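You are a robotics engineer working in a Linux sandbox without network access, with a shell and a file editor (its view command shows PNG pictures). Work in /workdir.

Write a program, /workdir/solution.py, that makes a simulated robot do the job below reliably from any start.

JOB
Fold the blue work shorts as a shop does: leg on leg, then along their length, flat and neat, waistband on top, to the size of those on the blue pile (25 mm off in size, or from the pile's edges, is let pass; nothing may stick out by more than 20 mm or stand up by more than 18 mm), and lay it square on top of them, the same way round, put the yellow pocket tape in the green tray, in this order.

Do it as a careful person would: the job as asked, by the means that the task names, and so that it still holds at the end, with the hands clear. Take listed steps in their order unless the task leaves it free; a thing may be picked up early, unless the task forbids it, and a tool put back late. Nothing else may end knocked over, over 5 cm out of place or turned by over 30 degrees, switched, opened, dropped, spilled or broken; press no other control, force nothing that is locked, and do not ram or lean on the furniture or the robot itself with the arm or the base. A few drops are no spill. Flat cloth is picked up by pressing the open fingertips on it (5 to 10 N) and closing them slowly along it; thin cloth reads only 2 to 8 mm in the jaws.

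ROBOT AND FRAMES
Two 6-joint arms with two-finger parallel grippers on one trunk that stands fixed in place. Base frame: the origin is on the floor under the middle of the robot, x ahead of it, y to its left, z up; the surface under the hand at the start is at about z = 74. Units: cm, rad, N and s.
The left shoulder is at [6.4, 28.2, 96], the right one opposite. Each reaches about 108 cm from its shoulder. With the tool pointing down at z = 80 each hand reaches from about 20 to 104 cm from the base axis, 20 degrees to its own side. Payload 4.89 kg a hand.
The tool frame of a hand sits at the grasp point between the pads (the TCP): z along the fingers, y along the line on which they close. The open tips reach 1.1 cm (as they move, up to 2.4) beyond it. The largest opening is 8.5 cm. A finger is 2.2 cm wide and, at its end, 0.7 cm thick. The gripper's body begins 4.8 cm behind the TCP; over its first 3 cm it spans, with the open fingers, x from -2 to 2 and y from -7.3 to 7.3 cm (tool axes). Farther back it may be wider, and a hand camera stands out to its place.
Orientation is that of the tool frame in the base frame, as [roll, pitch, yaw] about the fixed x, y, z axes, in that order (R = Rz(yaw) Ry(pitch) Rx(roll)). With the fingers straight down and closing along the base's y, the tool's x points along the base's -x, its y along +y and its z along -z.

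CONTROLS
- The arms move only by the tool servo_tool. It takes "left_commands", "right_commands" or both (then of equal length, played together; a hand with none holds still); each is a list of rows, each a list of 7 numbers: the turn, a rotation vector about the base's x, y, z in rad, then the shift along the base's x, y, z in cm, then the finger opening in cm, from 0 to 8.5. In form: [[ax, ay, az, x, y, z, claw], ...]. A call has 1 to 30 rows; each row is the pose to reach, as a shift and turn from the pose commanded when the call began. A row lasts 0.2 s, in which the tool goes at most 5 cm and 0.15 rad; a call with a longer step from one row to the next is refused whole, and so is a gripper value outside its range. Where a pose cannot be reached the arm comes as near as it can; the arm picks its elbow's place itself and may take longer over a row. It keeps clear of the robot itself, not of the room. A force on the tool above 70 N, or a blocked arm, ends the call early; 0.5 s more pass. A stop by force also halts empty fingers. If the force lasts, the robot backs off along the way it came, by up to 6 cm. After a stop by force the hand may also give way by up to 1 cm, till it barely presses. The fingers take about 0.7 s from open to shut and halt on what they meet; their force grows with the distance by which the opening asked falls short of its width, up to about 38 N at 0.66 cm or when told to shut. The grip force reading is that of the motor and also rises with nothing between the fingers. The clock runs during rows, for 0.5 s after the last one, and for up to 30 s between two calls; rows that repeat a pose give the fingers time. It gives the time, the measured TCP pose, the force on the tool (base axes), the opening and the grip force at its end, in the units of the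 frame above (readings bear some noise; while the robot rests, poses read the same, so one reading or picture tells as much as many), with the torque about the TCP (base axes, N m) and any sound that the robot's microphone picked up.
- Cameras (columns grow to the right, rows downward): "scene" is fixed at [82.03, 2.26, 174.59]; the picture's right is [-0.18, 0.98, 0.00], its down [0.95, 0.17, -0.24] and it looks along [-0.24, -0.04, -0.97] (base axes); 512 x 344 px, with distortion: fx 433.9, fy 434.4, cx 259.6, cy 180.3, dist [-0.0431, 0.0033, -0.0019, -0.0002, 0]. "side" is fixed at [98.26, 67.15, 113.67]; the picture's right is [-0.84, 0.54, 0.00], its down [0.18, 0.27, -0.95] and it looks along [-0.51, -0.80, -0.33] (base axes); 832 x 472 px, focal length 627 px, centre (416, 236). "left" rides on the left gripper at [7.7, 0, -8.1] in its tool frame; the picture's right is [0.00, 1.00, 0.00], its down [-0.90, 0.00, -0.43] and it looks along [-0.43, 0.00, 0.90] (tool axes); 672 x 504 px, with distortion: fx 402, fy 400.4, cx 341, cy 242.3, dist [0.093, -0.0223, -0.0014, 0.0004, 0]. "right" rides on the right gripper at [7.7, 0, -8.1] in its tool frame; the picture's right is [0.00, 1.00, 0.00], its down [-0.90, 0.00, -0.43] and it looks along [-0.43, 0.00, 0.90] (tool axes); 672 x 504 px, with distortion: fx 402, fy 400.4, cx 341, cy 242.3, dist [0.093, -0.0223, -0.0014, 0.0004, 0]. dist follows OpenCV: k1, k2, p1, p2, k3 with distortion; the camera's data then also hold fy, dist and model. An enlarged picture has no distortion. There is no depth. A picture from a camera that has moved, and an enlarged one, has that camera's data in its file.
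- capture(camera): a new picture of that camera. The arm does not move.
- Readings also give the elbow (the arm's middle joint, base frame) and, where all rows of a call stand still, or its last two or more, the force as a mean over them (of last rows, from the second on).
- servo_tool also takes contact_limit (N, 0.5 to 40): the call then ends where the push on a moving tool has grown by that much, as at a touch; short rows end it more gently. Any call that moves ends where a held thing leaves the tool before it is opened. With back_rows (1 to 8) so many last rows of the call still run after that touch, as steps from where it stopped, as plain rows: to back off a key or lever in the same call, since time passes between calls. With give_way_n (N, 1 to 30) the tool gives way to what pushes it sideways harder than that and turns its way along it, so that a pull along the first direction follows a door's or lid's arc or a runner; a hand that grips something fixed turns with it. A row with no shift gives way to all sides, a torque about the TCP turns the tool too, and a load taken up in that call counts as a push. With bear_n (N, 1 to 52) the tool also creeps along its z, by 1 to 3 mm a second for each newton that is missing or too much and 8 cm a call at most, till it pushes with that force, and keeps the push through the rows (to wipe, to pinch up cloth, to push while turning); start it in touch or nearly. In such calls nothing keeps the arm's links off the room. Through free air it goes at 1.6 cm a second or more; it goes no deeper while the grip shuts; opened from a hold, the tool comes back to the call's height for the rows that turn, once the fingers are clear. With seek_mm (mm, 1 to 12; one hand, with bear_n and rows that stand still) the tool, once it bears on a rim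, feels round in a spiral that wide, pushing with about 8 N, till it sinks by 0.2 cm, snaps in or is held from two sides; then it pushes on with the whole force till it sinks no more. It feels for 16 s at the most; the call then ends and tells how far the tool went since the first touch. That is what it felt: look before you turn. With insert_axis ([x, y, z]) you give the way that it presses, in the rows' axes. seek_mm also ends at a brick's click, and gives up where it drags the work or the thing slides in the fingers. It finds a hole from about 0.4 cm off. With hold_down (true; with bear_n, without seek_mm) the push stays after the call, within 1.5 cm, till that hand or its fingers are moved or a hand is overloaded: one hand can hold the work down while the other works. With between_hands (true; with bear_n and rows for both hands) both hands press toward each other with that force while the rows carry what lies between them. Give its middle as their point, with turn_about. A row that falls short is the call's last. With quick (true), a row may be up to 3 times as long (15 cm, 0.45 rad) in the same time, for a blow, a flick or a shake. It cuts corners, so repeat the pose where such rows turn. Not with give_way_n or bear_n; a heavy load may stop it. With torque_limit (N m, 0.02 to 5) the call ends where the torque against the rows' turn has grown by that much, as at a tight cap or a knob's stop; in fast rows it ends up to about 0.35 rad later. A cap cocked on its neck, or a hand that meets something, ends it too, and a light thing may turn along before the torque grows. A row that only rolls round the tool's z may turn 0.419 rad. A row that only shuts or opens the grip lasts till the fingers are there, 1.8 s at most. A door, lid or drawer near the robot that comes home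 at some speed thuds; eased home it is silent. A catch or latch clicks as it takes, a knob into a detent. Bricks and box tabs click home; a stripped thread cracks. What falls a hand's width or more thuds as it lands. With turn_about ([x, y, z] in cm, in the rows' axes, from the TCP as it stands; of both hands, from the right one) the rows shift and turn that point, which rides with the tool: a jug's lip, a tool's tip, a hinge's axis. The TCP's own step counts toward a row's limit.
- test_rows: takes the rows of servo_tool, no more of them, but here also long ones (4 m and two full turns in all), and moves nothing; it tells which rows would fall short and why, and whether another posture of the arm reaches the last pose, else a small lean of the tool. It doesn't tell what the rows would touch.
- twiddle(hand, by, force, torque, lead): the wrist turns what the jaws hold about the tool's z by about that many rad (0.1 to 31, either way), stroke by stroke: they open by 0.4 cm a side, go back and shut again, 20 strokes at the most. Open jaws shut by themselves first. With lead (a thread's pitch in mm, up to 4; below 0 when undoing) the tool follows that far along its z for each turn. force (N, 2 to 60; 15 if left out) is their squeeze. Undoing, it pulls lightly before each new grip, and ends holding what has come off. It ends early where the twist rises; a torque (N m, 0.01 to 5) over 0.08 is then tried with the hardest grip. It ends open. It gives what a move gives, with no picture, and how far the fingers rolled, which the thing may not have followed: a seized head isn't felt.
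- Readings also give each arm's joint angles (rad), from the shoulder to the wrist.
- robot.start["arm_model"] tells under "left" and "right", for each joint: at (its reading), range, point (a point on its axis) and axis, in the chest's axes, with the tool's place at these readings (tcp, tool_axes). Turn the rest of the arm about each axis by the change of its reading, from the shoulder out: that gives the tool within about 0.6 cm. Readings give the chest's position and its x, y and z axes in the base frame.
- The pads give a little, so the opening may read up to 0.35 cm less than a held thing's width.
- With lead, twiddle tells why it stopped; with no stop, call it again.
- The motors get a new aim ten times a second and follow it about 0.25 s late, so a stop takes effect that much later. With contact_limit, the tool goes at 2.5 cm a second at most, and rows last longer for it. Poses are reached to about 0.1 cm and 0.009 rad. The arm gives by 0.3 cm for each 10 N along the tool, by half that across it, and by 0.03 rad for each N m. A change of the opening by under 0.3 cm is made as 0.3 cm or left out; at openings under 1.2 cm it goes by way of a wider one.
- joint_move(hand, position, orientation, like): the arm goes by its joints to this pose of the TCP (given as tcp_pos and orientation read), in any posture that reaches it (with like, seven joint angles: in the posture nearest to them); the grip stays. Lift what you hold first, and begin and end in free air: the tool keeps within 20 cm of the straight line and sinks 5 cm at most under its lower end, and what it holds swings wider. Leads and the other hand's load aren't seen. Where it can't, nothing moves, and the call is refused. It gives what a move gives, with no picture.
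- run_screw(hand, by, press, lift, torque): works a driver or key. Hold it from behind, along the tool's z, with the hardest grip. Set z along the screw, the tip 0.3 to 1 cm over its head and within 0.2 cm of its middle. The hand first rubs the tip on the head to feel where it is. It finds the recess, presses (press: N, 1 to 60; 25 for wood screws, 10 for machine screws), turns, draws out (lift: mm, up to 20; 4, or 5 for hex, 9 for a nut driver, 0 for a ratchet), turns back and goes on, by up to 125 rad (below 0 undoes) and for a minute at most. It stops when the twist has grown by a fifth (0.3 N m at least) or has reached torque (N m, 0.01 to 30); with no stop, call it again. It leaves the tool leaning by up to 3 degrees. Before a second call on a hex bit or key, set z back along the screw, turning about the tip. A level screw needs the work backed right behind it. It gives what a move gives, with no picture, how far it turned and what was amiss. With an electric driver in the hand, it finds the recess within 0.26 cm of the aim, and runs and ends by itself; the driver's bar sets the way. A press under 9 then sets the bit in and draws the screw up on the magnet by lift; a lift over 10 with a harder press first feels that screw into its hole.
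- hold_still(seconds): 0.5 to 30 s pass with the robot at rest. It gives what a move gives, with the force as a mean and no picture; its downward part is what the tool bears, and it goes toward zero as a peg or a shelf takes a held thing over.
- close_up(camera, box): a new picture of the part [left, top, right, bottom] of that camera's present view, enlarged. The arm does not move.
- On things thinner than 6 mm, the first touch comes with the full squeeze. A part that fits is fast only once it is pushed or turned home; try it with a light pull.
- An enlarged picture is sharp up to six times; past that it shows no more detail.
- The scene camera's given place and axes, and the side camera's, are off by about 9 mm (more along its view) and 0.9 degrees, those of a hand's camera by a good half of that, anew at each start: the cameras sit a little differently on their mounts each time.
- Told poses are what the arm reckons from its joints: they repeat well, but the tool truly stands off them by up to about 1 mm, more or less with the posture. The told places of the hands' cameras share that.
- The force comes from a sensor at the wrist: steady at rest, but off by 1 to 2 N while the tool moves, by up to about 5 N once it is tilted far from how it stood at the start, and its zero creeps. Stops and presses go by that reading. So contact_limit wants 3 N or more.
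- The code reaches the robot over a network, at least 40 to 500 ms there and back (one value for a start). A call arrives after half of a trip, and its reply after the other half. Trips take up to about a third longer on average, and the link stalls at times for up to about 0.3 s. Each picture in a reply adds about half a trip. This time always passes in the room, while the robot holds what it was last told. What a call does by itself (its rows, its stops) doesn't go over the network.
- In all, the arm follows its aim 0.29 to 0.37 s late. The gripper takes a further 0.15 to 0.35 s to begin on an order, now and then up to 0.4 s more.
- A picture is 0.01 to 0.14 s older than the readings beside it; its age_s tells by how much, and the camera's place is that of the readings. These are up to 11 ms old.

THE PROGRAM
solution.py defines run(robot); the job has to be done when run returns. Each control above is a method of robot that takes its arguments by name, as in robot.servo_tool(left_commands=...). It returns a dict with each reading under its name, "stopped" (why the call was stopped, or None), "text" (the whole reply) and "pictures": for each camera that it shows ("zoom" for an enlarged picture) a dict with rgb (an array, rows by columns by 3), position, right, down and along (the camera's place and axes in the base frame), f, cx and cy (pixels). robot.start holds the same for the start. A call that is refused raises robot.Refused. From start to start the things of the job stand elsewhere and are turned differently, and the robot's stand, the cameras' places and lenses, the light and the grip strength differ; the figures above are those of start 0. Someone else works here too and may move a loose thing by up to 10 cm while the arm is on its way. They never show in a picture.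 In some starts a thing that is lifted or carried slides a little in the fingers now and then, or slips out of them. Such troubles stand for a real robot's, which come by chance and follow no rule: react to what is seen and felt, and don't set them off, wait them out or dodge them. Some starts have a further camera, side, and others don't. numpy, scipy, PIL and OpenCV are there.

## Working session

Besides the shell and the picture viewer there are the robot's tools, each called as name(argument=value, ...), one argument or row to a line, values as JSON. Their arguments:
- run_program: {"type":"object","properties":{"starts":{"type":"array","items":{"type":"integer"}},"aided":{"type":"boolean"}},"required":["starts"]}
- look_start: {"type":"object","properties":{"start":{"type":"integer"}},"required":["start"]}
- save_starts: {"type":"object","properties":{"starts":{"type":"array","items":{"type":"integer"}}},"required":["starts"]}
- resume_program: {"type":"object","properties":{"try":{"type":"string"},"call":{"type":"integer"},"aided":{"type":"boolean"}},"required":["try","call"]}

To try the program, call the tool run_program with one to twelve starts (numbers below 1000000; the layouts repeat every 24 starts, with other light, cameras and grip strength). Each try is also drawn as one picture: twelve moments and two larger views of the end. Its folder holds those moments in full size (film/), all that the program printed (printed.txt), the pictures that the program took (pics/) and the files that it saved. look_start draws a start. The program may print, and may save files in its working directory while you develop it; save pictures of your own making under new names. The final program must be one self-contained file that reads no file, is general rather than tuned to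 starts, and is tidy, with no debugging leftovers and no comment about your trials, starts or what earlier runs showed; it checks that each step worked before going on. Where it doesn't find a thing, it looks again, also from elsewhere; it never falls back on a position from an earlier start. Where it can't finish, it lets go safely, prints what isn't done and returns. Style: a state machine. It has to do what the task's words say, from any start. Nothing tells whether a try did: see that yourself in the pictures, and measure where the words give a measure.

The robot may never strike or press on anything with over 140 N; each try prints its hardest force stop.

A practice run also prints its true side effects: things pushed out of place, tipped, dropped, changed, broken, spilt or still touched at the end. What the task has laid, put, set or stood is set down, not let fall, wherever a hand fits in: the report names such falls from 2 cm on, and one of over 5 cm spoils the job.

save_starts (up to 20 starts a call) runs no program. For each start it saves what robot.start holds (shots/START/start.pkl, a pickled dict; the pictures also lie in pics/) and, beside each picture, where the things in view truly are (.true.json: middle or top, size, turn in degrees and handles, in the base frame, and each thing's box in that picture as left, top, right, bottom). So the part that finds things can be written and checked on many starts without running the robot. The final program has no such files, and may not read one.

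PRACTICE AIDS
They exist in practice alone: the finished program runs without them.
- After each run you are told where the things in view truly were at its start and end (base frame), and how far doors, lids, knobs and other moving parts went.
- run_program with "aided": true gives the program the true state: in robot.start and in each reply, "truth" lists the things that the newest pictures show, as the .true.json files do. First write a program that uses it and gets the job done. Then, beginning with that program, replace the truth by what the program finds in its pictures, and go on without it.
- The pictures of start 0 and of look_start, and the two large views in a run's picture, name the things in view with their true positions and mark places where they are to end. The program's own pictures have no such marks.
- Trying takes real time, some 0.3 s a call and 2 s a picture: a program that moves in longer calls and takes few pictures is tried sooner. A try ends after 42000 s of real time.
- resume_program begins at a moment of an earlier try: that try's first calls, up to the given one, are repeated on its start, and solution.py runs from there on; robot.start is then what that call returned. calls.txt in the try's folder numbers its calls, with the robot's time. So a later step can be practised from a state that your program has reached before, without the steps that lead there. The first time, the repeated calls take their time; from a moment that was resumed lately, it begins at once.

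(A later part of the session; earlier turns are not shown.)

```bash
cd /workdir; ls; ls dev; wc -l dev/core.py dev/job.py; cat dev/core.py
```

```text
dev
pics
runs
shots
solution.py
start0
all.sh
c1.py
c2.py
chain.py
chain2.py
chain3.py
core.py
core_e11.py
core_e4.py
core_e5.py
dbg.py
e1.py
e10.py
e11.py
e12.py
e2.py
e3.py
e4.py
e5.py
e6.py
geo.py
ideal.py
job.py
job_e11.py
kin.py
lays.pkl
lib0.py
m1.png
m15.png
m2.png
m3.png
m9.png
maps.py
mk.sh
mk36.py
mock.py
mont.py
off.py
r1.py
r11.py
r12.py
r13.py
r14.py
r15.py
r16.py
r17.py
r18.py
r19.py
r2.py
r3.py
r4.py
r5.py
r6.py
six.sh
skills.py
skills_e4.py
skills_e5.py
t1.py
t2.py
t3.py
v1.py
v2.py
v3.py
w1.py
w2.py
w3.py
w4.py
w5.py
w6.py
w7.py
  731 dev/core.py
  830 dev/job.py
 1561 total
"""Folds the work shorts onto their pile, then puts the pocket tape in the tray.

Lengths are in cm and angles in degrees, in the robot's base frame.
"""
from collections import Counter, namedtuple
from enum import Enum, auto
from itertools import combinations, product

import cv2
import numpy as np
from scipy.ndimage import gaussian_filter1d, map_coordinates
from scipy.optimize import least_squares
from scipy.spatial.transform import Rotation

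HANDS = ("left", "right")
SIDE = {"left": 1.0, "right": -1.0}
OTHER = {"left": "right", "right": "left"}
TABLE_Z = 74.0
UP = np.array([0.0, 0.0, 1.0])
DOWN = np.diag([-1.0, 1.0, -1.0])
WIDE = 8.5
FINGERTIP = 2.4

WAIST, BAND, SEAM, RISE, HIP, LENGTH = 37.6, 4.0, 23.0, 28.7, 27.3, 46.5
HALF_SHORTS = np.array([(0.0, 0.0), (0.0, WAIST / 2), (-27.0, HIP), (-LENGTH, 29.7), (-LENGTH, 5.5), (-RISE, 0.0)])
TAPE_LABEL_Z = TABLE_Z + 2.6
TAPE_GRIP_Z = TABLE_Z + 2.5
TRAY_MIDDLE_Z = TABLE_Z + 1.2
TRAY_OUTLINE = np.array([(-7.0, -4.3), (7.0, -4.3), (7.0, 4.3), (-7.0, 4.3)])
PILE_SIZE = np.array([26.9, 30.6])
PILE_TOP = TABLE_Z + 3.2
PILE_OUTLINE = np.array([(0.0, -0.2), (26.9, 0.0), (26.9, 19.0), (23.0, 19.0), (19.4, 21.2), (19.4, 28.8),
                         (18.0, 28.9), (17.9, 30.4), (4.0, 29.0), (0.0, 27.3)])


# ---------------------------------------------------------------- geometry

def first(items):
    """The first item that is there, or None."""
    return next((item for item in items if item is not None), None)


def unit(v):
    v = np.asarray(v, float)
    return v / max(np.linalg.norm(v), 1e-9)


def dist(a, b):
    return float(np.linalg.norm(np.asarray(a, float) - b))


def mix(a, b, share):
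    return a + share * (b - a)


def heading(v):
    return float(np.degrees(np.arctan2(v[1], v[0])))


def direction(degrees):
    return np.array([np.cos(np.radians(degrees)), np.sin(np.radians(degrees))])


def left_of(v):
    return np.array([-v[1], v[0]])


def wrap(degrees, period=360.0):
    return (degrees + period / 2) % period - period / 2


def at(xy, z):
    return np.array([xy[0], xy[1], z], float)


def turn(axis, degrees):
    return Rotation.from_rotvec(unit(axis) * np.radians(degrees)).as_matrix()


def tool(yaw, tilt=0.0, towards=None):
    """Fingers down and turned by yaw, then their tips swung by tilt towards a heading."""
    axis = at(-left_of(direction(yaw if towards is None else towards)), 0.0)
    return turn(axis, tilt) @ turn(UP, yaw) @ DOWN


def finger_reach(opening):
    """How far the fingertips stand beyond the TCP."""
    return FINGERTIP - 0.017 * opening ** 2


class Arm:
    """Closed-form reach and link positions of one arm."""

    OFFSET, UPPER, FORE, WRIST, TOOL = 13.3, 42.5, 39.2, 10.0, 24.2

    def __init__(self, start, hand):
        self.side = SIDE[hand]
        self.base = np.add(start["arm_model"][hand]["point"][0], start["chest position"])

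    def azimuth(self, pos):
        d = np.asarray(pos[:2], float) - self.base[:2]
        return heading(d) + self.side * np.degrees(np.arcsin(self.OFFSET / max(np.linalg.norm(d), 14.0)))

    def wrist(self, pos, rot):
        centre = pos - self.TOOL * rot[:, 2]
        normal = at(left_of(direction(self.azimuth(centre))), 0.0)
        axis = unit(np.cross(rot[:, 2], normal))
        return centre, normal, axis, centre - self.WRIST * axis + self.side * self.OFFSET * normal

    def roll(self, pose):
        """How far the last joint is turned from the middle of its range."""
        axis = self.wrist(pose.pos, pose.rot)[2]
        return heading((-axis @ pose.rot[:, 0], axis @ pose.rot[:, 1]))

    def reaches(self, pos, rot, spare=1.5):
        _, normal, axis, wrist = self.wrist(pos, rot)
        return (17.0 < dist(wrist, self.base) < self.UPPER + self.FORE - spare
                and abs(normal @ rot[:, 2]) < 0.9 and axis @ rot[:, 0] < 0.9)

    def leaning_path(self, tips, rot, spare=1.5):
        """Poses with the shut fingertips at the tips, all swung out or in from rot as little as the reach asks."""
        axis = at(-left_of(direction(self.azimuth(tips[-1]))), 0.0)
        for tilt in sorted(np.arange(-50.0, 100.0, 2.5), key=abs):
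            leaned = turn(axis, tilt) @ rot
            if leaned[2, 2] < 0.2 and all(self.reaches(tip - FINGERTIP * leaned[:, 2], leaned, spare) for tip in tips[::-1]):
                return [Pose(tip - FINGERTIP * leaned[:, 2], leaned) for tip in tips]
        return None

    def leaning(self, tip, rot):
        return first(self.leaning_path([tip], rot) or [])

    def spheres(self, pos, rot):
        """Centres and radii of balls that cover the arm and its hand."""
        centre, normal, axis, wrist = self.wrist(pos, rot)
        line, span = unit(wrist - self.base), dist(wrist, self.base)
        along = (self.UPPER ** 2 - self.FORE ** 2 + span ** 2) / (2 * span)
        elbow = self.base + along * line + np.sqrt(max(self.UPPER ** 2 - along ** 2, 0)) * np.cross(line, normal)
        inward = -self.side * self.OFFSET * normal
        links = [(self.base + inward, elbow + inward, 7.5), (elbow + inward, elbow, 7.5), (elbow, wrist, 6.5),
                 (wrist, wrist + inward, 6.5), (wrist + inward - 3 * axis, centre, 6.5),
                 (centre - 3 * rot[:, 2], pos - 12 * rot[:, 2], 6.0),
                 (pos + rot @ [0, -5, -7], pos + rot @ [0, 5, -7], 4.0),
                 (pos + rot @ [0, -4, -1], pos + rot @ [0, 4, -1], 3.0),
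                 (pos + rot @ [4, 0, -12], pos + rot @ [8, 0, -9], 4.0)]
        parts = [np.linspace([*a, r], [*b, r], int(dist(a, b) / 3) + 2) for a, b, r in links]
        return np.vstack(parts)


# ---------------------------------------------------------------- motion

class Trouble(Exception):
    """A step did not go as planned; the state machine decides how to go on."""


class Pose(namedtuple("Pose", "pos rot grip", defaults=(None, None, None))):

    @property
    def tip(self):
        return self.pos + FINGERTIP * self.rot[:, 2]


class Move:
    """Rows of 0.2 s for one or both hands, put together leg by leg and then played."""

    def __init__(self, body):
        self.body = body
        self.rows = [dict(body.aim)]
        self.hands = set()

    def end(self, hand):
        return self.rows[-1][hand]

    def to(self, goals, step=4.5, rows=1, smooth=False):
        """A straight leg to the goals; what a goal leaves out stays as it is."""
        legs = {}
        for hand, goal in goals.items():
            start = self.end(hand)
            shift = np.zeros(3) if goal.pos is None else goal.pos - start.pos
            spin = np.zeros(3) if goal.rot is None else Rotation.from_matrix(goal.rot @ start.rot.T).as_rotvec()
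            legs[hand] = start, shift, spin, 0.0 if goal.grip is None else goal.grip - start.grip
            rows = max(rows, np.linalg.norm(shift) / step, np.linalg.norm(spin) / (0.03 * max(step, 4.5)))
        count = int(np.ceil(rows * (1.5 if smooth else 1.0) - 1e-6))
        for s in np.arange(1, count + 1) / count:
            s = s * s * (3 - 2 * s) if smooth else s
            self.rows.append({**self.rows[-1], **{
                hand: Pose(start.pos + s * shift, Rotation.from_rotvec(s * spin).as_matrix() @ start.rot, start.grip + s * widen)
                for hand, (start, shift, spin, widen) in legs.items()}})
        self.hands.update(goals)
        return self

    def shift(self, hands, by, grip=None, **pace):
        return self.to({h: Pose(self.end(h).pos + by, None, grip) for h in hands}, **pace)

    def wait(self, hands, rows, grip=None):
        """Stays in place but for a hair's breadth, as rows that stand still would each wait for the fingers."""
        for row in range(rows):
            self.to({h: Pose(self.end(h).pos + (0.05 * (-1) ** row, 0.0, 0.0), None,
                             None if grip is None else mix(self.end(h).grip, grip, 1 / (rows - row))) for h in hands})
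        return self

    def run(self, **options):
        stopped = self.play(**options)
        if stopped:
            raise Trouble(stopped)

    def play(self, **options):
        """Returns why the robot stopped early, or None."""
        body, todo = self.body, self.rows[1:]
        while todo:
            rows = {h: np.array([self.command(body.aim[h], row[h]) for row in todo[:30]]) for h in self.hands}
            turned = np.max([np.linalg.norm(r[:, :3], axis=1) for r in rows.values()], axis=0)
            count = max(int(np.cumprod(turned < 2.0).sum()), 1)
            steps = np.vstack([np.diff(r[:count], axis=0, prepend=0.0) for r in rows.values()])
            quick = np.linalg.norm(steps[:, 3:6], axis=1).max() > 4.98 or np.linalg.norm(steps[:, :3], axis=1).max() > 0.149
            commands = {h + "_commands": np.round(r[:count], 4).tolist() for h, r in rows.items()}
            body.state = body.robot.servo_tool(**commands, **options, **({"quick": True} if quick else {}))
            last, todo = todo[count - 1], todo[count:]
            for hand in self.hands:
                body.aim[hand] = Pose(body.pos(hand), body.rot(hand), last[hand].grip)
            if body.state["stopped"]:
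                return body.state["stopped"]
            if any(dist(body.pos(h), last[h].pos) > 2.5 or dist(body.rot(h), last[h].rot) > 0.12 for h in self.hands):
                return "an arm fell short"
        return None

    @staticmethod
    def command(base, pose):
        return [*Rotation.from_matrix(pose.rot @ base.rot.T).as_rotvec(), *(pose.pos - base.pos), np.clip(pose.grip, 0.0, WIDE)]


class Body:
    """The robot's two hands: where they are, and what they see."""

    CAMERA = np.array([7.7, 0.0, -8.1])
    SIGHT = 21.0

    def __init__(self, robot):
        self.robot = robot
        self.state = robot.start
        self.arm = {h: Arm(robot.start, h) for h in HANDS}
        self.mounting = {}
        self.aim = {h: Pose(self.pos(h), self.rot(h), WIDE if self.opening(h) > 1.6 else 0.0) for h in HANDS}

    def pos(self, hand):
        return np.array(self.state[hand + "_tcp_pos"], float)

    def rot(self, hand):
        return Rotation.from_euler("xyz", self.state[hand + "_orientation"]).as_matrix()

    def opening(self, hand):
        return self.state[hand + "_opening"]

    def move(self):
        return Move(self)

    def gap(self, poses):
        """The least distance between the two arms."""
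        a, b = (self.arm[h].spheres(poses[h].pos, poses[h].rot) for h in HANDS)
        return float((np.linalg.norm(a[:, None, :3] - b[:, :3], axis=2) - a[:, None, 3] - b[:, 3]).min())

    def viewpoint(self, hand, target, distance, yaw=None, least=0.0):
        """The most upright pose from which the camera sees a place on the table clear of the fingers."""
        arm = self.arm[hand]
        azimuth = arm.azimuth(target)
        side = at(left_of(direction(azimuth if yaw is None else yaw)), 0.0)
        for slant in np.radians(np.arange(least, 70.0, 4.0)):
            sight = at(np.sin(slant) * direction(azimuth), -np.cos(slant))
            y = unit(side - (side @ sight) * sight)
            z = turn(y, self.SIGHT) @ sight
            rot = np.column_stack([np.cross(y, z), y, z])
            pos = at(target, TABLE_Z) - distance * sight - rot @ self.CAMERA
            if arm.reaches(pos, rot):
                return Pose(pos, rot, WIDE)
        raise Trouble("no view of that place")

    def capture(self, camera):
        """A picture, with the parts that the robot itself hides marked."""
        pic = remounted(self.robot.capture(camera=camera)["pictures"][camera], self.mounting.get(camera, np.zeros(6)))
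        hidden = robot_mask(pic, camera, {h: (self.arm[h], self.pos(h), self.rot(h), self.opening(h)) for h in HANDS})
        return {**pic, "camera": camera, "hidden": hidden}


# ---------------------------------------------------------------- pictures

def camera_axes(pic):
    return np.array([pic["right"], pic["down"], pic["along"]], float).T


def remounted(pic, error):
    """The picture with its camera shifted and turned by the error, in the camera's own axes."""
    axes = camera_axes(pic)
    right, down, along = (axes @ Rotation.from_rotvec(error[3:], degrees=True).as_matrix()).T
    return {**pic, "position": pic["position"] + axes @ error[:3], "right": right, "down": down, "along": along}


def mounting_error(sightings):
    """The camera's error that makes its sightings of one mark agree, and the worst miss that is left."""
    def misses(x):
        found = []
        for pic, point in sightings:
            moved = remounted(pic, x[:6])
            ray = camera_axes(moved) @ camera_axes(pic).T @ (point - pic["position"])
            found.append((moved["position"] + ray * (point[2] - moved["position"][2]) / ray[2])[:2] - x[6:])
        return np.ravel(found)

    fit = least_squares(lambda x: np.r_[misses(x) / 0.15, x[:6] / 0.5], np.r_[np.zeros(6), sightings[-1][1][:2]]).x
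    return fit[:6], np.abs(misses(fit)).max()


def project(pic, points):
    d = np.asarray(points, np.float32) - np.float32(pic["position"])
    depth = d @ np.float32(pic["along"])
    safe = np.maximum(depth, 0.5)
    x, y = d @ np.float32(pic["right"]) / safe, d @ np.float32(pic["down"]) / safe
    k1, k2, p1, p2, _ = pic.get("dist", np.zeros(5))
    r2 = np.minimum(x * x + y * y, 1.5)
    gain = 1 + r2 * (k1 + r2 * k2)
    u = pic["cx"] + pic["f"] * (x * gain + 2 * p1 * x * y + p2 * (r2 + 2 * x * x))
    v = pic["cy"] + pic.get("fy", pic["f"]) * (y * gain + 2 * p2 * x * y + p1 * (r2 + 2 * y * y))
    return np.stack([u, v], -1).astype(np.float32), depth


def robot_mask(pic, camera, hands):
    mask = np.zeros(pic["rgb"].shape[:2], np.uint8)
    for hand, (arm, pos, rot, opening) in hands.items():
        if hand == camera:
            for side in (-1, 1):
                inner, end = opening / 2 - 0.5, finger_reach(opening) + 0.3
                finger = [(x, side * y, z) for x in (-1.65, 1.65) for y, z in
                          ((inner, end), (inner + 2.0, end), (inner + 4.1, -3.5), (inner - 0.6, -5.0), (inner + 4.1, -5.0))]
                pixels, _ = project(pic, pos + np.array(finger) @ rot.T)
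                cv2.fillConvexPoly(mask, cv2.convexHull(pixels.astype(np.int32)), 1)
        else:
            balls = arm.spheres(pos, rot)
            for pixel, depth, radius in zip(*project(pic, balls[:, :3]), balls[:, 3]):
                if depth > 8.0:
                    cv2.circle(mask, (int(pixel[0]), int(pixel[1])), int(1.15 * pic["f"] * radius / depth), 1, -1)
< truncated lines 418-510 >
...self.green < 0.1) & (self.green > -0.4) & (self.light > -0.9)

    def tray(self):
        return self.seen & (self.green > 0.4) & (self.green - self.blue > 0.3)


def cloth_in(views):
    """Cells that some view shows as cloth and none as bare table."""
    return np.any([v.cloth() for v in views], axis=0) & ~np.any([v.table() for v in views], axis=0)


def best_span(values):
    """First and last index of the run with the largest sum."""
    total = np.r_[0.0, np.cumsum(values)]
    last = int(np.argmax(total - np.minimum.accumulate(total)))
    return int(np.argmin(total[:last + 1])), last


def best_path(gain, bend):
    """For each row the column of the path that gathers the most gain, where a step sideways costs bend."""
    total, steps = gain[0], []
    for row in gain[1:]:
        ways = np.array([np.r_[-np.inf, total[:-1]] - bend, total, np.r_[total[1:], -np.inf] - bend])
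        total = ways.max(0) + row
        steps.append(ways.argmax(0) - 1)
    path = [int(total.argmax())]
    for step in steps[::-1]:
        path.insert(0, path[0] + step[path[0]])
    return np.arange(len(gain)), np.array(path)


class Table:
    """The rectangle of the table top; inward points from its near edge to its far edge."""

    def __init__(self, views):
        votes = np.zeros(Grid.SHAPE, np.float32)
        for v in views:
            plain = v.table()
            votes += np.where(plain, np.clip(1.4 + 5 * v.light, -0.3, 1), np.where(v.cloth() | v.tray(), -0.05, -1.0)) * v.seen
        votes = np.clip(votes, -1, 1) - 0.02
        parts = Grid.blobs(Grid.morph(votes > 0.5, cv2.MORPH_OPEN, 1.5), 1500.0)
        if not parts:
            raise Trouble("the table is not in view")
        (cx, cy), (w, h), angle = cv2.minAreaRect(Grid.outline(parts[0]).astype(np.float32))
        angle += 90.0 if w > h else 0.0
        angle += 180.0 if direction(angle) @ (cx, cy) < 0 else 0.0
        fits = [self.fit(votes, np.array([cx, cy]), angle + change) for change in np.arange(-6.0, 6.1, 0.5)]
        _, self.yaw, self.middle, self.half = max(fits, key=lambda f: f[0])
        self.yaw = wrap(self.yaw)
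        self.inward = direction(self.yaw)
        self.across = left_of(self.inward)
        self.mask = self.clearance(Grid.XY) > 0.0

    @staticmethod
    def fit(votes, middle, yaw):
        steps = np.arange(-80.0, 80.0, 0.5)
        axes = np.array([direction(yaw), left_of(direction(yaw))])
        cut = Grid.read(votes, middle + steps[:, None, None] * axes[0] + steps[None, :, None] * axes[1])
        rows, cols = (130, 190), (90, 230)
        for _ in range(3):
            rows = best_span(cut[:, cols[0]:cols[1]].sum(1))
            cols = best_span(cut[rows[0]:rows[1]].sum(0))
        spans = np.array([rows, cols]) * 0.5 - 80.25
        return cut[rows[0]:rows[1], cols[0]:cols[1]].sum(), yaw, middle + spans.mean(1) @ axes, np.diff(spans)[:, 0] / 2

    def clearance(self, xy):
        """How far a point lies inside the nearest edge."""
        d = np.asarray(xy) - self.middle
        return np.minimum(self.half[0] - np.abs(d @ self.inward), self.half[1] - np.abs(d @ self.across))


def inward_at(mask, point, radius=5.0):
    inside = Grid.XY[mask]
    return unit(inside[np.linalg.norm(inside - point, axis=1) < radius].mean(0) - point)


def corners(mask, radius=4.0):
    """Convex corners of an outline, the sharpest first, as (tip, inward direction, opening angle)."""
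    size = 2 * int(radius / Grid.CELL) + 1
    disc = cv2.getStructuringElement(cv2.MORPH_ELLIPSE, (size, size)).astype(np.float32)
    line = Grid.outline(mask)
    angle = 360.0 * Grid.read(cv2.filter2D(mask.astype(np.float32), -1, disc / disc.sum()), line)
    found = []
    for k in np.argsort(angle):
        if angle[k] > 150.0:
            break
        if all(dist(line[k], tip) > 1.5 * radius for tip, _, _ in found):
            found.append((line[k], inward_at(mask, line[k]), float(angle[k])))
    return found


class Frame:
    """Axes of a thing on the table: a runs along its length, b to the right of that."""

    def __init__(self, origin, yaw):
        self.origin, self.yaw = np.asarray(origin, float), yaw
        self.a = direction(yaw)
        self.b = -left_of(self.a)

    def place(self, ab):
        return self.origin + np.asarray(ab, float) @ np.array([self.a, self.b])

    def local(self, xy):
        return (np.asarray(xy) - self.origin) @ np.array([self.a, self.b]).T

    def moved(self, ab):
        return Frame(self.place(ab), self.yaw)

    def along(self, points, weights=None):
        """The frame shifted sideways and turned so that its a axis runs through the points."""
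        slope, offset = np.polyfit(*self.local(points).T, 1, w=weights)
        return Frame(self.place((0.0, offset)), self.yaw - np.degrees(np.arctan(slope)))


def patch(a_range, b_range, count=8):
    return np.array([(a, b) for a in np.linspace(*a_range, count) for b in np.linspace(*b_range, count)])


def line_between(start, end, spacing=0.5):
    return np.linspace(start, end, int(dist(start, end) / spacing) + 2)


def along_outline(polygon, spacing=1.0):
    return np.vstack([line_between(p, q, spacing)[:-1] for p, q in zip(polygon, np.roll(polygon, -1, axis=0))])


def whole_part(view, mask, table, least, most):
    """The largest part of the mask on the table, if its area is right and all of it is in the picture."""
    parts = Grid.blobs(Grid.morph(mask & (table.clearance(Grid.XY) > -1.0), cv2.MORPH_CLOSE, 0.5), least)
    return next((part for part in parts if Grid.area(part) < most and view.seen[Grid.morph(part, cv2.MORPH_DILATE, 0.5)].all()), None)


def find_tape(pic, table):
    view = TopView(pic, TAPE_LABEL_Z, table.mask)
    part = whole_part(view, view.yellow(), table, 8.0, 50.0)
    if part is None:
        return None
    label = part & (view.light < -0.7) & (view.blue > -0.3)
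    return Frame(Grid.XY[label if Grid.area(label) > 2.0 else part].mean(0), table.yaw)


def find_tray(pic, table):
    view = TopView(pic, TRAY_MIDDLE_Z, table.mask)
    part = whole_part(view, view.tray(), table, 70.0, 250.0)
    if part is None:
        return None
    middle, (w, h), angle = cv2.minAreaRect(Grid.outline(part).astype(np.float32))
    return Frame(middle, angle + (90.0 if h > w else 0.0))


def find_pile(pics, table):
    """The pile's frame, from the corner where its fold meets its straight side."""
    views = [TopView(pic, PILE_TOP - 0.6, table.mask) for pic in pics]
    cloth = Grid.morph(cloth_in(views) & (table.clearance(Grid.XY) > -2.0), cv2.MORPH_CLOSE, 0.5)
    votes = (cloth.astype(np.float32) - (np.any([v.table() for v in views], axis=0) & ~cloth))[::4, ::4]
    middle, best = PILE_SIZE / 2, (-np.inf,)
    for yaw in range(0, 360, 6):
        shape = np.round(Frame((25, 25), yaw).place(PILE_OUTLINE - middle) * 16).astype(np.int32)
        inside = cv2.fillPoly(np.zeros((51, 51), np.uint8), [shape], 1, shift=4)
        ring = cv2.dilate(inside, np.ones((5, 5), np.uint8)) - inside
        score = cv2.filter2D(votes, -1, (inside / inside.sum() - ring / ring.sum()).astype(np.float32) / 2)
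        cell = np.unravel_index(np.argmax(score), score.shape)
        best = max(best, (score[cell], yaw, *Grid.XY[::4, ::4][cell]))
    if best[0] < 0.7:
        return None
    outside, rim = Grid.outside(cloth), along_outline(PILE_OUTLINE) - middle
    start = np.array(best[1:])
    fit = least_squares(lambda p: outside(Frame(p[1:] + start[1:] - 10.0, p[0] + start[0] - 10.0).place(rim)), [10.0] * 3,
                        loss="cauchy", f_scale=0.5, diff_step=0.01).x + start - 10.0
    return Frame(fit[1:], wrap(fit[0])).moved(-middle)


def stack_fault(pic, pile, table):
    """What is amiss with the shorts on the pile, or None."""
    view = TopView(pic, PILE_TOP + 0.8, table.mask)
    shape = Grid.fill(pile.place(PILE_OUTLINE))
    cloth = Grid.morph(view.cloth() & (table.clearance(Grid.XY) > 1.5), cv2.MORPH_OPEN, 0.5)
    stack = first(part for part in Grid.blobs(cloth, 300.0) if (part & shape).any())
    if stack is None:
        raise Trouble("the pile is not in view")
    if np.max(np.abs(pile.local(Grid.XY[stack]) - PILE_SIZE / 2) - PILE_SIZE / 2) > 2.3 or Grid.depth(~shape)[stack].max() > 3.5:
        return "the shorts stick out over the pile"
    grey = Grid.sample(view.grey, pile.place(np.dstack(np.meshgrid(np.arange(3.25, 25.3, 0.25), np.arange(2.5, 15.6, 0.5)))))
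    ridge = np.clip(grey[:, 3:-3] - np.maximum(grey[:, :-6], grey[:, 6:]), -0.05, 0.2)
    return "a fold runs across the top of the shorts" if ridge[best_path(ridge, 0.004)].mean() > 0.07 else None


Waist = namedtuple("Waist", "seam grips")


class Shorts:
    """The shorts as they lie on the table, seen from above."""

    def __init__(self, views, mask):
        self.views, self.mask = views, mask
        self.outside = Grid.outside(mask)
        self.middle = Grid.XY[mask].mean(0)
        self.area = Grid.area(mask)
        self.seen = np.any([view.seen for view in views], axis=0)

    def all_in_view(self, table):
        rim = Grid.morph(self.mask, cv2.MORPH_DILATE, 1.0) & ~self.mask & table.mask
        return bool(rim.any() and self.seen[rim].mean() > 0.95)

    def edge(self, start, way, most):
        """How far one goes from start before leaving the cloth."""
        steps = np.arange(0.0, most, 0.1)
        inside = self.outside(start + steps[:, None] * way) < 0.0
        return most if inside.all() else float(steps[np.argmin(inside)])

    def trace(self, course, stray):
        """Follows a stitched line that keeps within stray of the course; gives its points and how plain each is."""
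        along = np.gradient(course, axis=0)
        across = along[:, ::-1] * (-1.0, 1.0) / np.maximum(np.linalg.norm(along, axis=1, keepdims=True), 1e-9)
        strip = course[:, None] + np.arange(-stray - 0.5, stray + 0.51, 0.25)[:, None] * across[:, None]
        gain = 0.0
        for view in self.views:
            grey = Grid.sample(view.grey, strip)
            valley = np.minimum(grey[:, :-4], grey[:, 4:]) - grey[:, 2:-2]
            faint = np.maximum(grey[:, :-4], grey[:, 4:]) - grey[:, 2:-2] < 0.2
            gain = np.maximum(gain, np.clip((valley - 0.008) / 0.018, 0.0, 1.4) * faint * Grid.read(view.seen, strip[:, 2:-2]))
        gain *= self.outside(strip[:, 2:-2]) < -0.9
        path = best_path(gain, 0.3)
        return strip[:, 2:-2][path], np.minimum(gain[path], 1.0)

    def waist(self):
        """The waistband, if its line and the centre seam that meets it are in view."""
        core = Grid.depth(self.mask) > BAND + 0.4
        if Grid.area(core) < 100.0:
            return None
        course = gaussian_filter1d(Grid.outline(core), 6.0, axis=0, mode="wrap")[::2]
        points, plain = self.trace(np.vstack([course, course[:70]]), 2.0)
        for _ in range(4):
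            begin, end = best_span(plain - 0.6)
            if end - begin < 20:
                return None
            band = points[begin:end]
            plain[np.isin(np.arange(len(plain)) % len(course), np.arange(begin, end) % len(course))] = 0.0
            frame = Frame(band[len(band) // 2], heading(band[-4] - band[3]) + 90.0)
            if self.outside(frame.place((3.0, 0.0))) < self.outside(frame.place((-3.0, 0.0))):
                frame = Frame(frame.origin, frame.yaw + 180.0)
            seam, sure = self.trace(line_between(*frame.place([(-3.0, 0.0), (-17.0, 0.0)])), dist(band[0], band[-1]) / 2 + 4.0)
            if sure.mean() > 0.7:
                frame = frame.along(seam, sure)
                frame = frame.moved((frame.local(band[np.argmin(np.abs(frame.local(band)[:, 1]))])[0], 0.0))
                halves = [self.band_half(frame, side) for side in (-1.0, 1.0)]
                if all(halves) and dist(halves[0][0], halves[1][0]) > 19.0:
                    return Waist(self.seam(frame), halves)
        return None

    def band_half(self, frame, side):
        """A place on the band's line, well to one side of the seam, and the way to the band's edge there."""
        points, plain = self.trace(line_between(frame.origin, frame.place((0.0, side * WAIST / 2))), 6.0)
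        last = int(np.argmax(np.cumsum(plain - 0.45)))
        if last < 14 or abs(frame.local(points[2])[0]) > 1.5:
            return None
        way = unit(points[last - 2] - points[max(last - 18, 0)])
        outward = side * left_of(way)
        start = points[last - 6]
        run = self.edge(start + 1.2 * outward, way, 10.0)
        length = dist(start, frame.origin) + run
        length = length if length < WAIST / 2 + 2.0 else min(dist(points[last], frame.origin) + 0.7, WAIST / 2)
        if length > 15.5:
            return start + (length - dist(start, frame.origin) - 2.2) * way, outward
        return points[int(np.clip(4.0 * length - 42.0, 6, last - 4))], outward

    def seam(self, frame):
        """Places to pinch at the waist's and the crotch's end of the centre seam, if all of it lies open."""
        points, plain = self.trace(line_between(*frame.place([(-1.0, 0.0), (2.0 - SEAM, 0.0)])), 3.0)
        if plain.mean() < 0.6 or plain[-12:].mean() < 0.4:
            return None
        top = frame.along(points[:14], plain[:14] + 0.01)
        end = frame.along(points[-14:], plain[-14:] + 0.01).moved((4.0 - SEAM, 0.0))
        to_crotch = self.edge(end.origin, -end.a, 10.0)
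        if not 1.5 < to_crotch < 7.5:
            return None
        return top.place((2.6, self.off_centre(top))), end.place((2.4 - min(to_crotch, 3.5), 0.0))

    def off_centre(self, top):
        """How far the middle between the waist's corners lies to the right of the upper panel's seam."""
        line = top.local(Grid.outline(self.mask))
        left, right = (side * line[np.argmax(line @ (1.0, 0.7 * side)), 1] for side in (-1.0, 1.0))
        half = max(left + right, WAIST - 1.0) / 2
        return float(np.clip(max(right - half, 0.0) - max(left - half, 0.0), -1.5, 1.5))

    def doubled(self, guess):
        """The frame at the waist's end of the fold of shorts that lie leg on leg."""
        frame = guess
        for _ in range(2):
            starts = frame.place([(a, 10.0) for a in np.arange(-26.0, -3.9, 1.0)])
            frame = frame.along([start - self.edge(start, -frame.b, 16.0) * frame.b for start in starts])
        ahead = np.median([self.edge(frame.place((-10.0, b)), frame.a, 18.0) for b in np.arange(2.0, 14.0)])
        return frame.moved((ahead - 10.0, 0.0))

    def covers(self, polygon, table, margin):
        """The share of a shape, but for a margin and what lies off the table, that is cloth."""
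        core = (Grid.depth(Grid.fill(polygon)) > margin) & (table.clearance(Grid.XY) > 2.0) & self.seen
        return float(self.mask[core].mean()) if core.any() else 0.0

    def beyond(self, polygon):
        """How far the cloth sticks out of a shape."""
        return float(Grid.depth(~Grid.fill(polygon))[self.mask].max())
```

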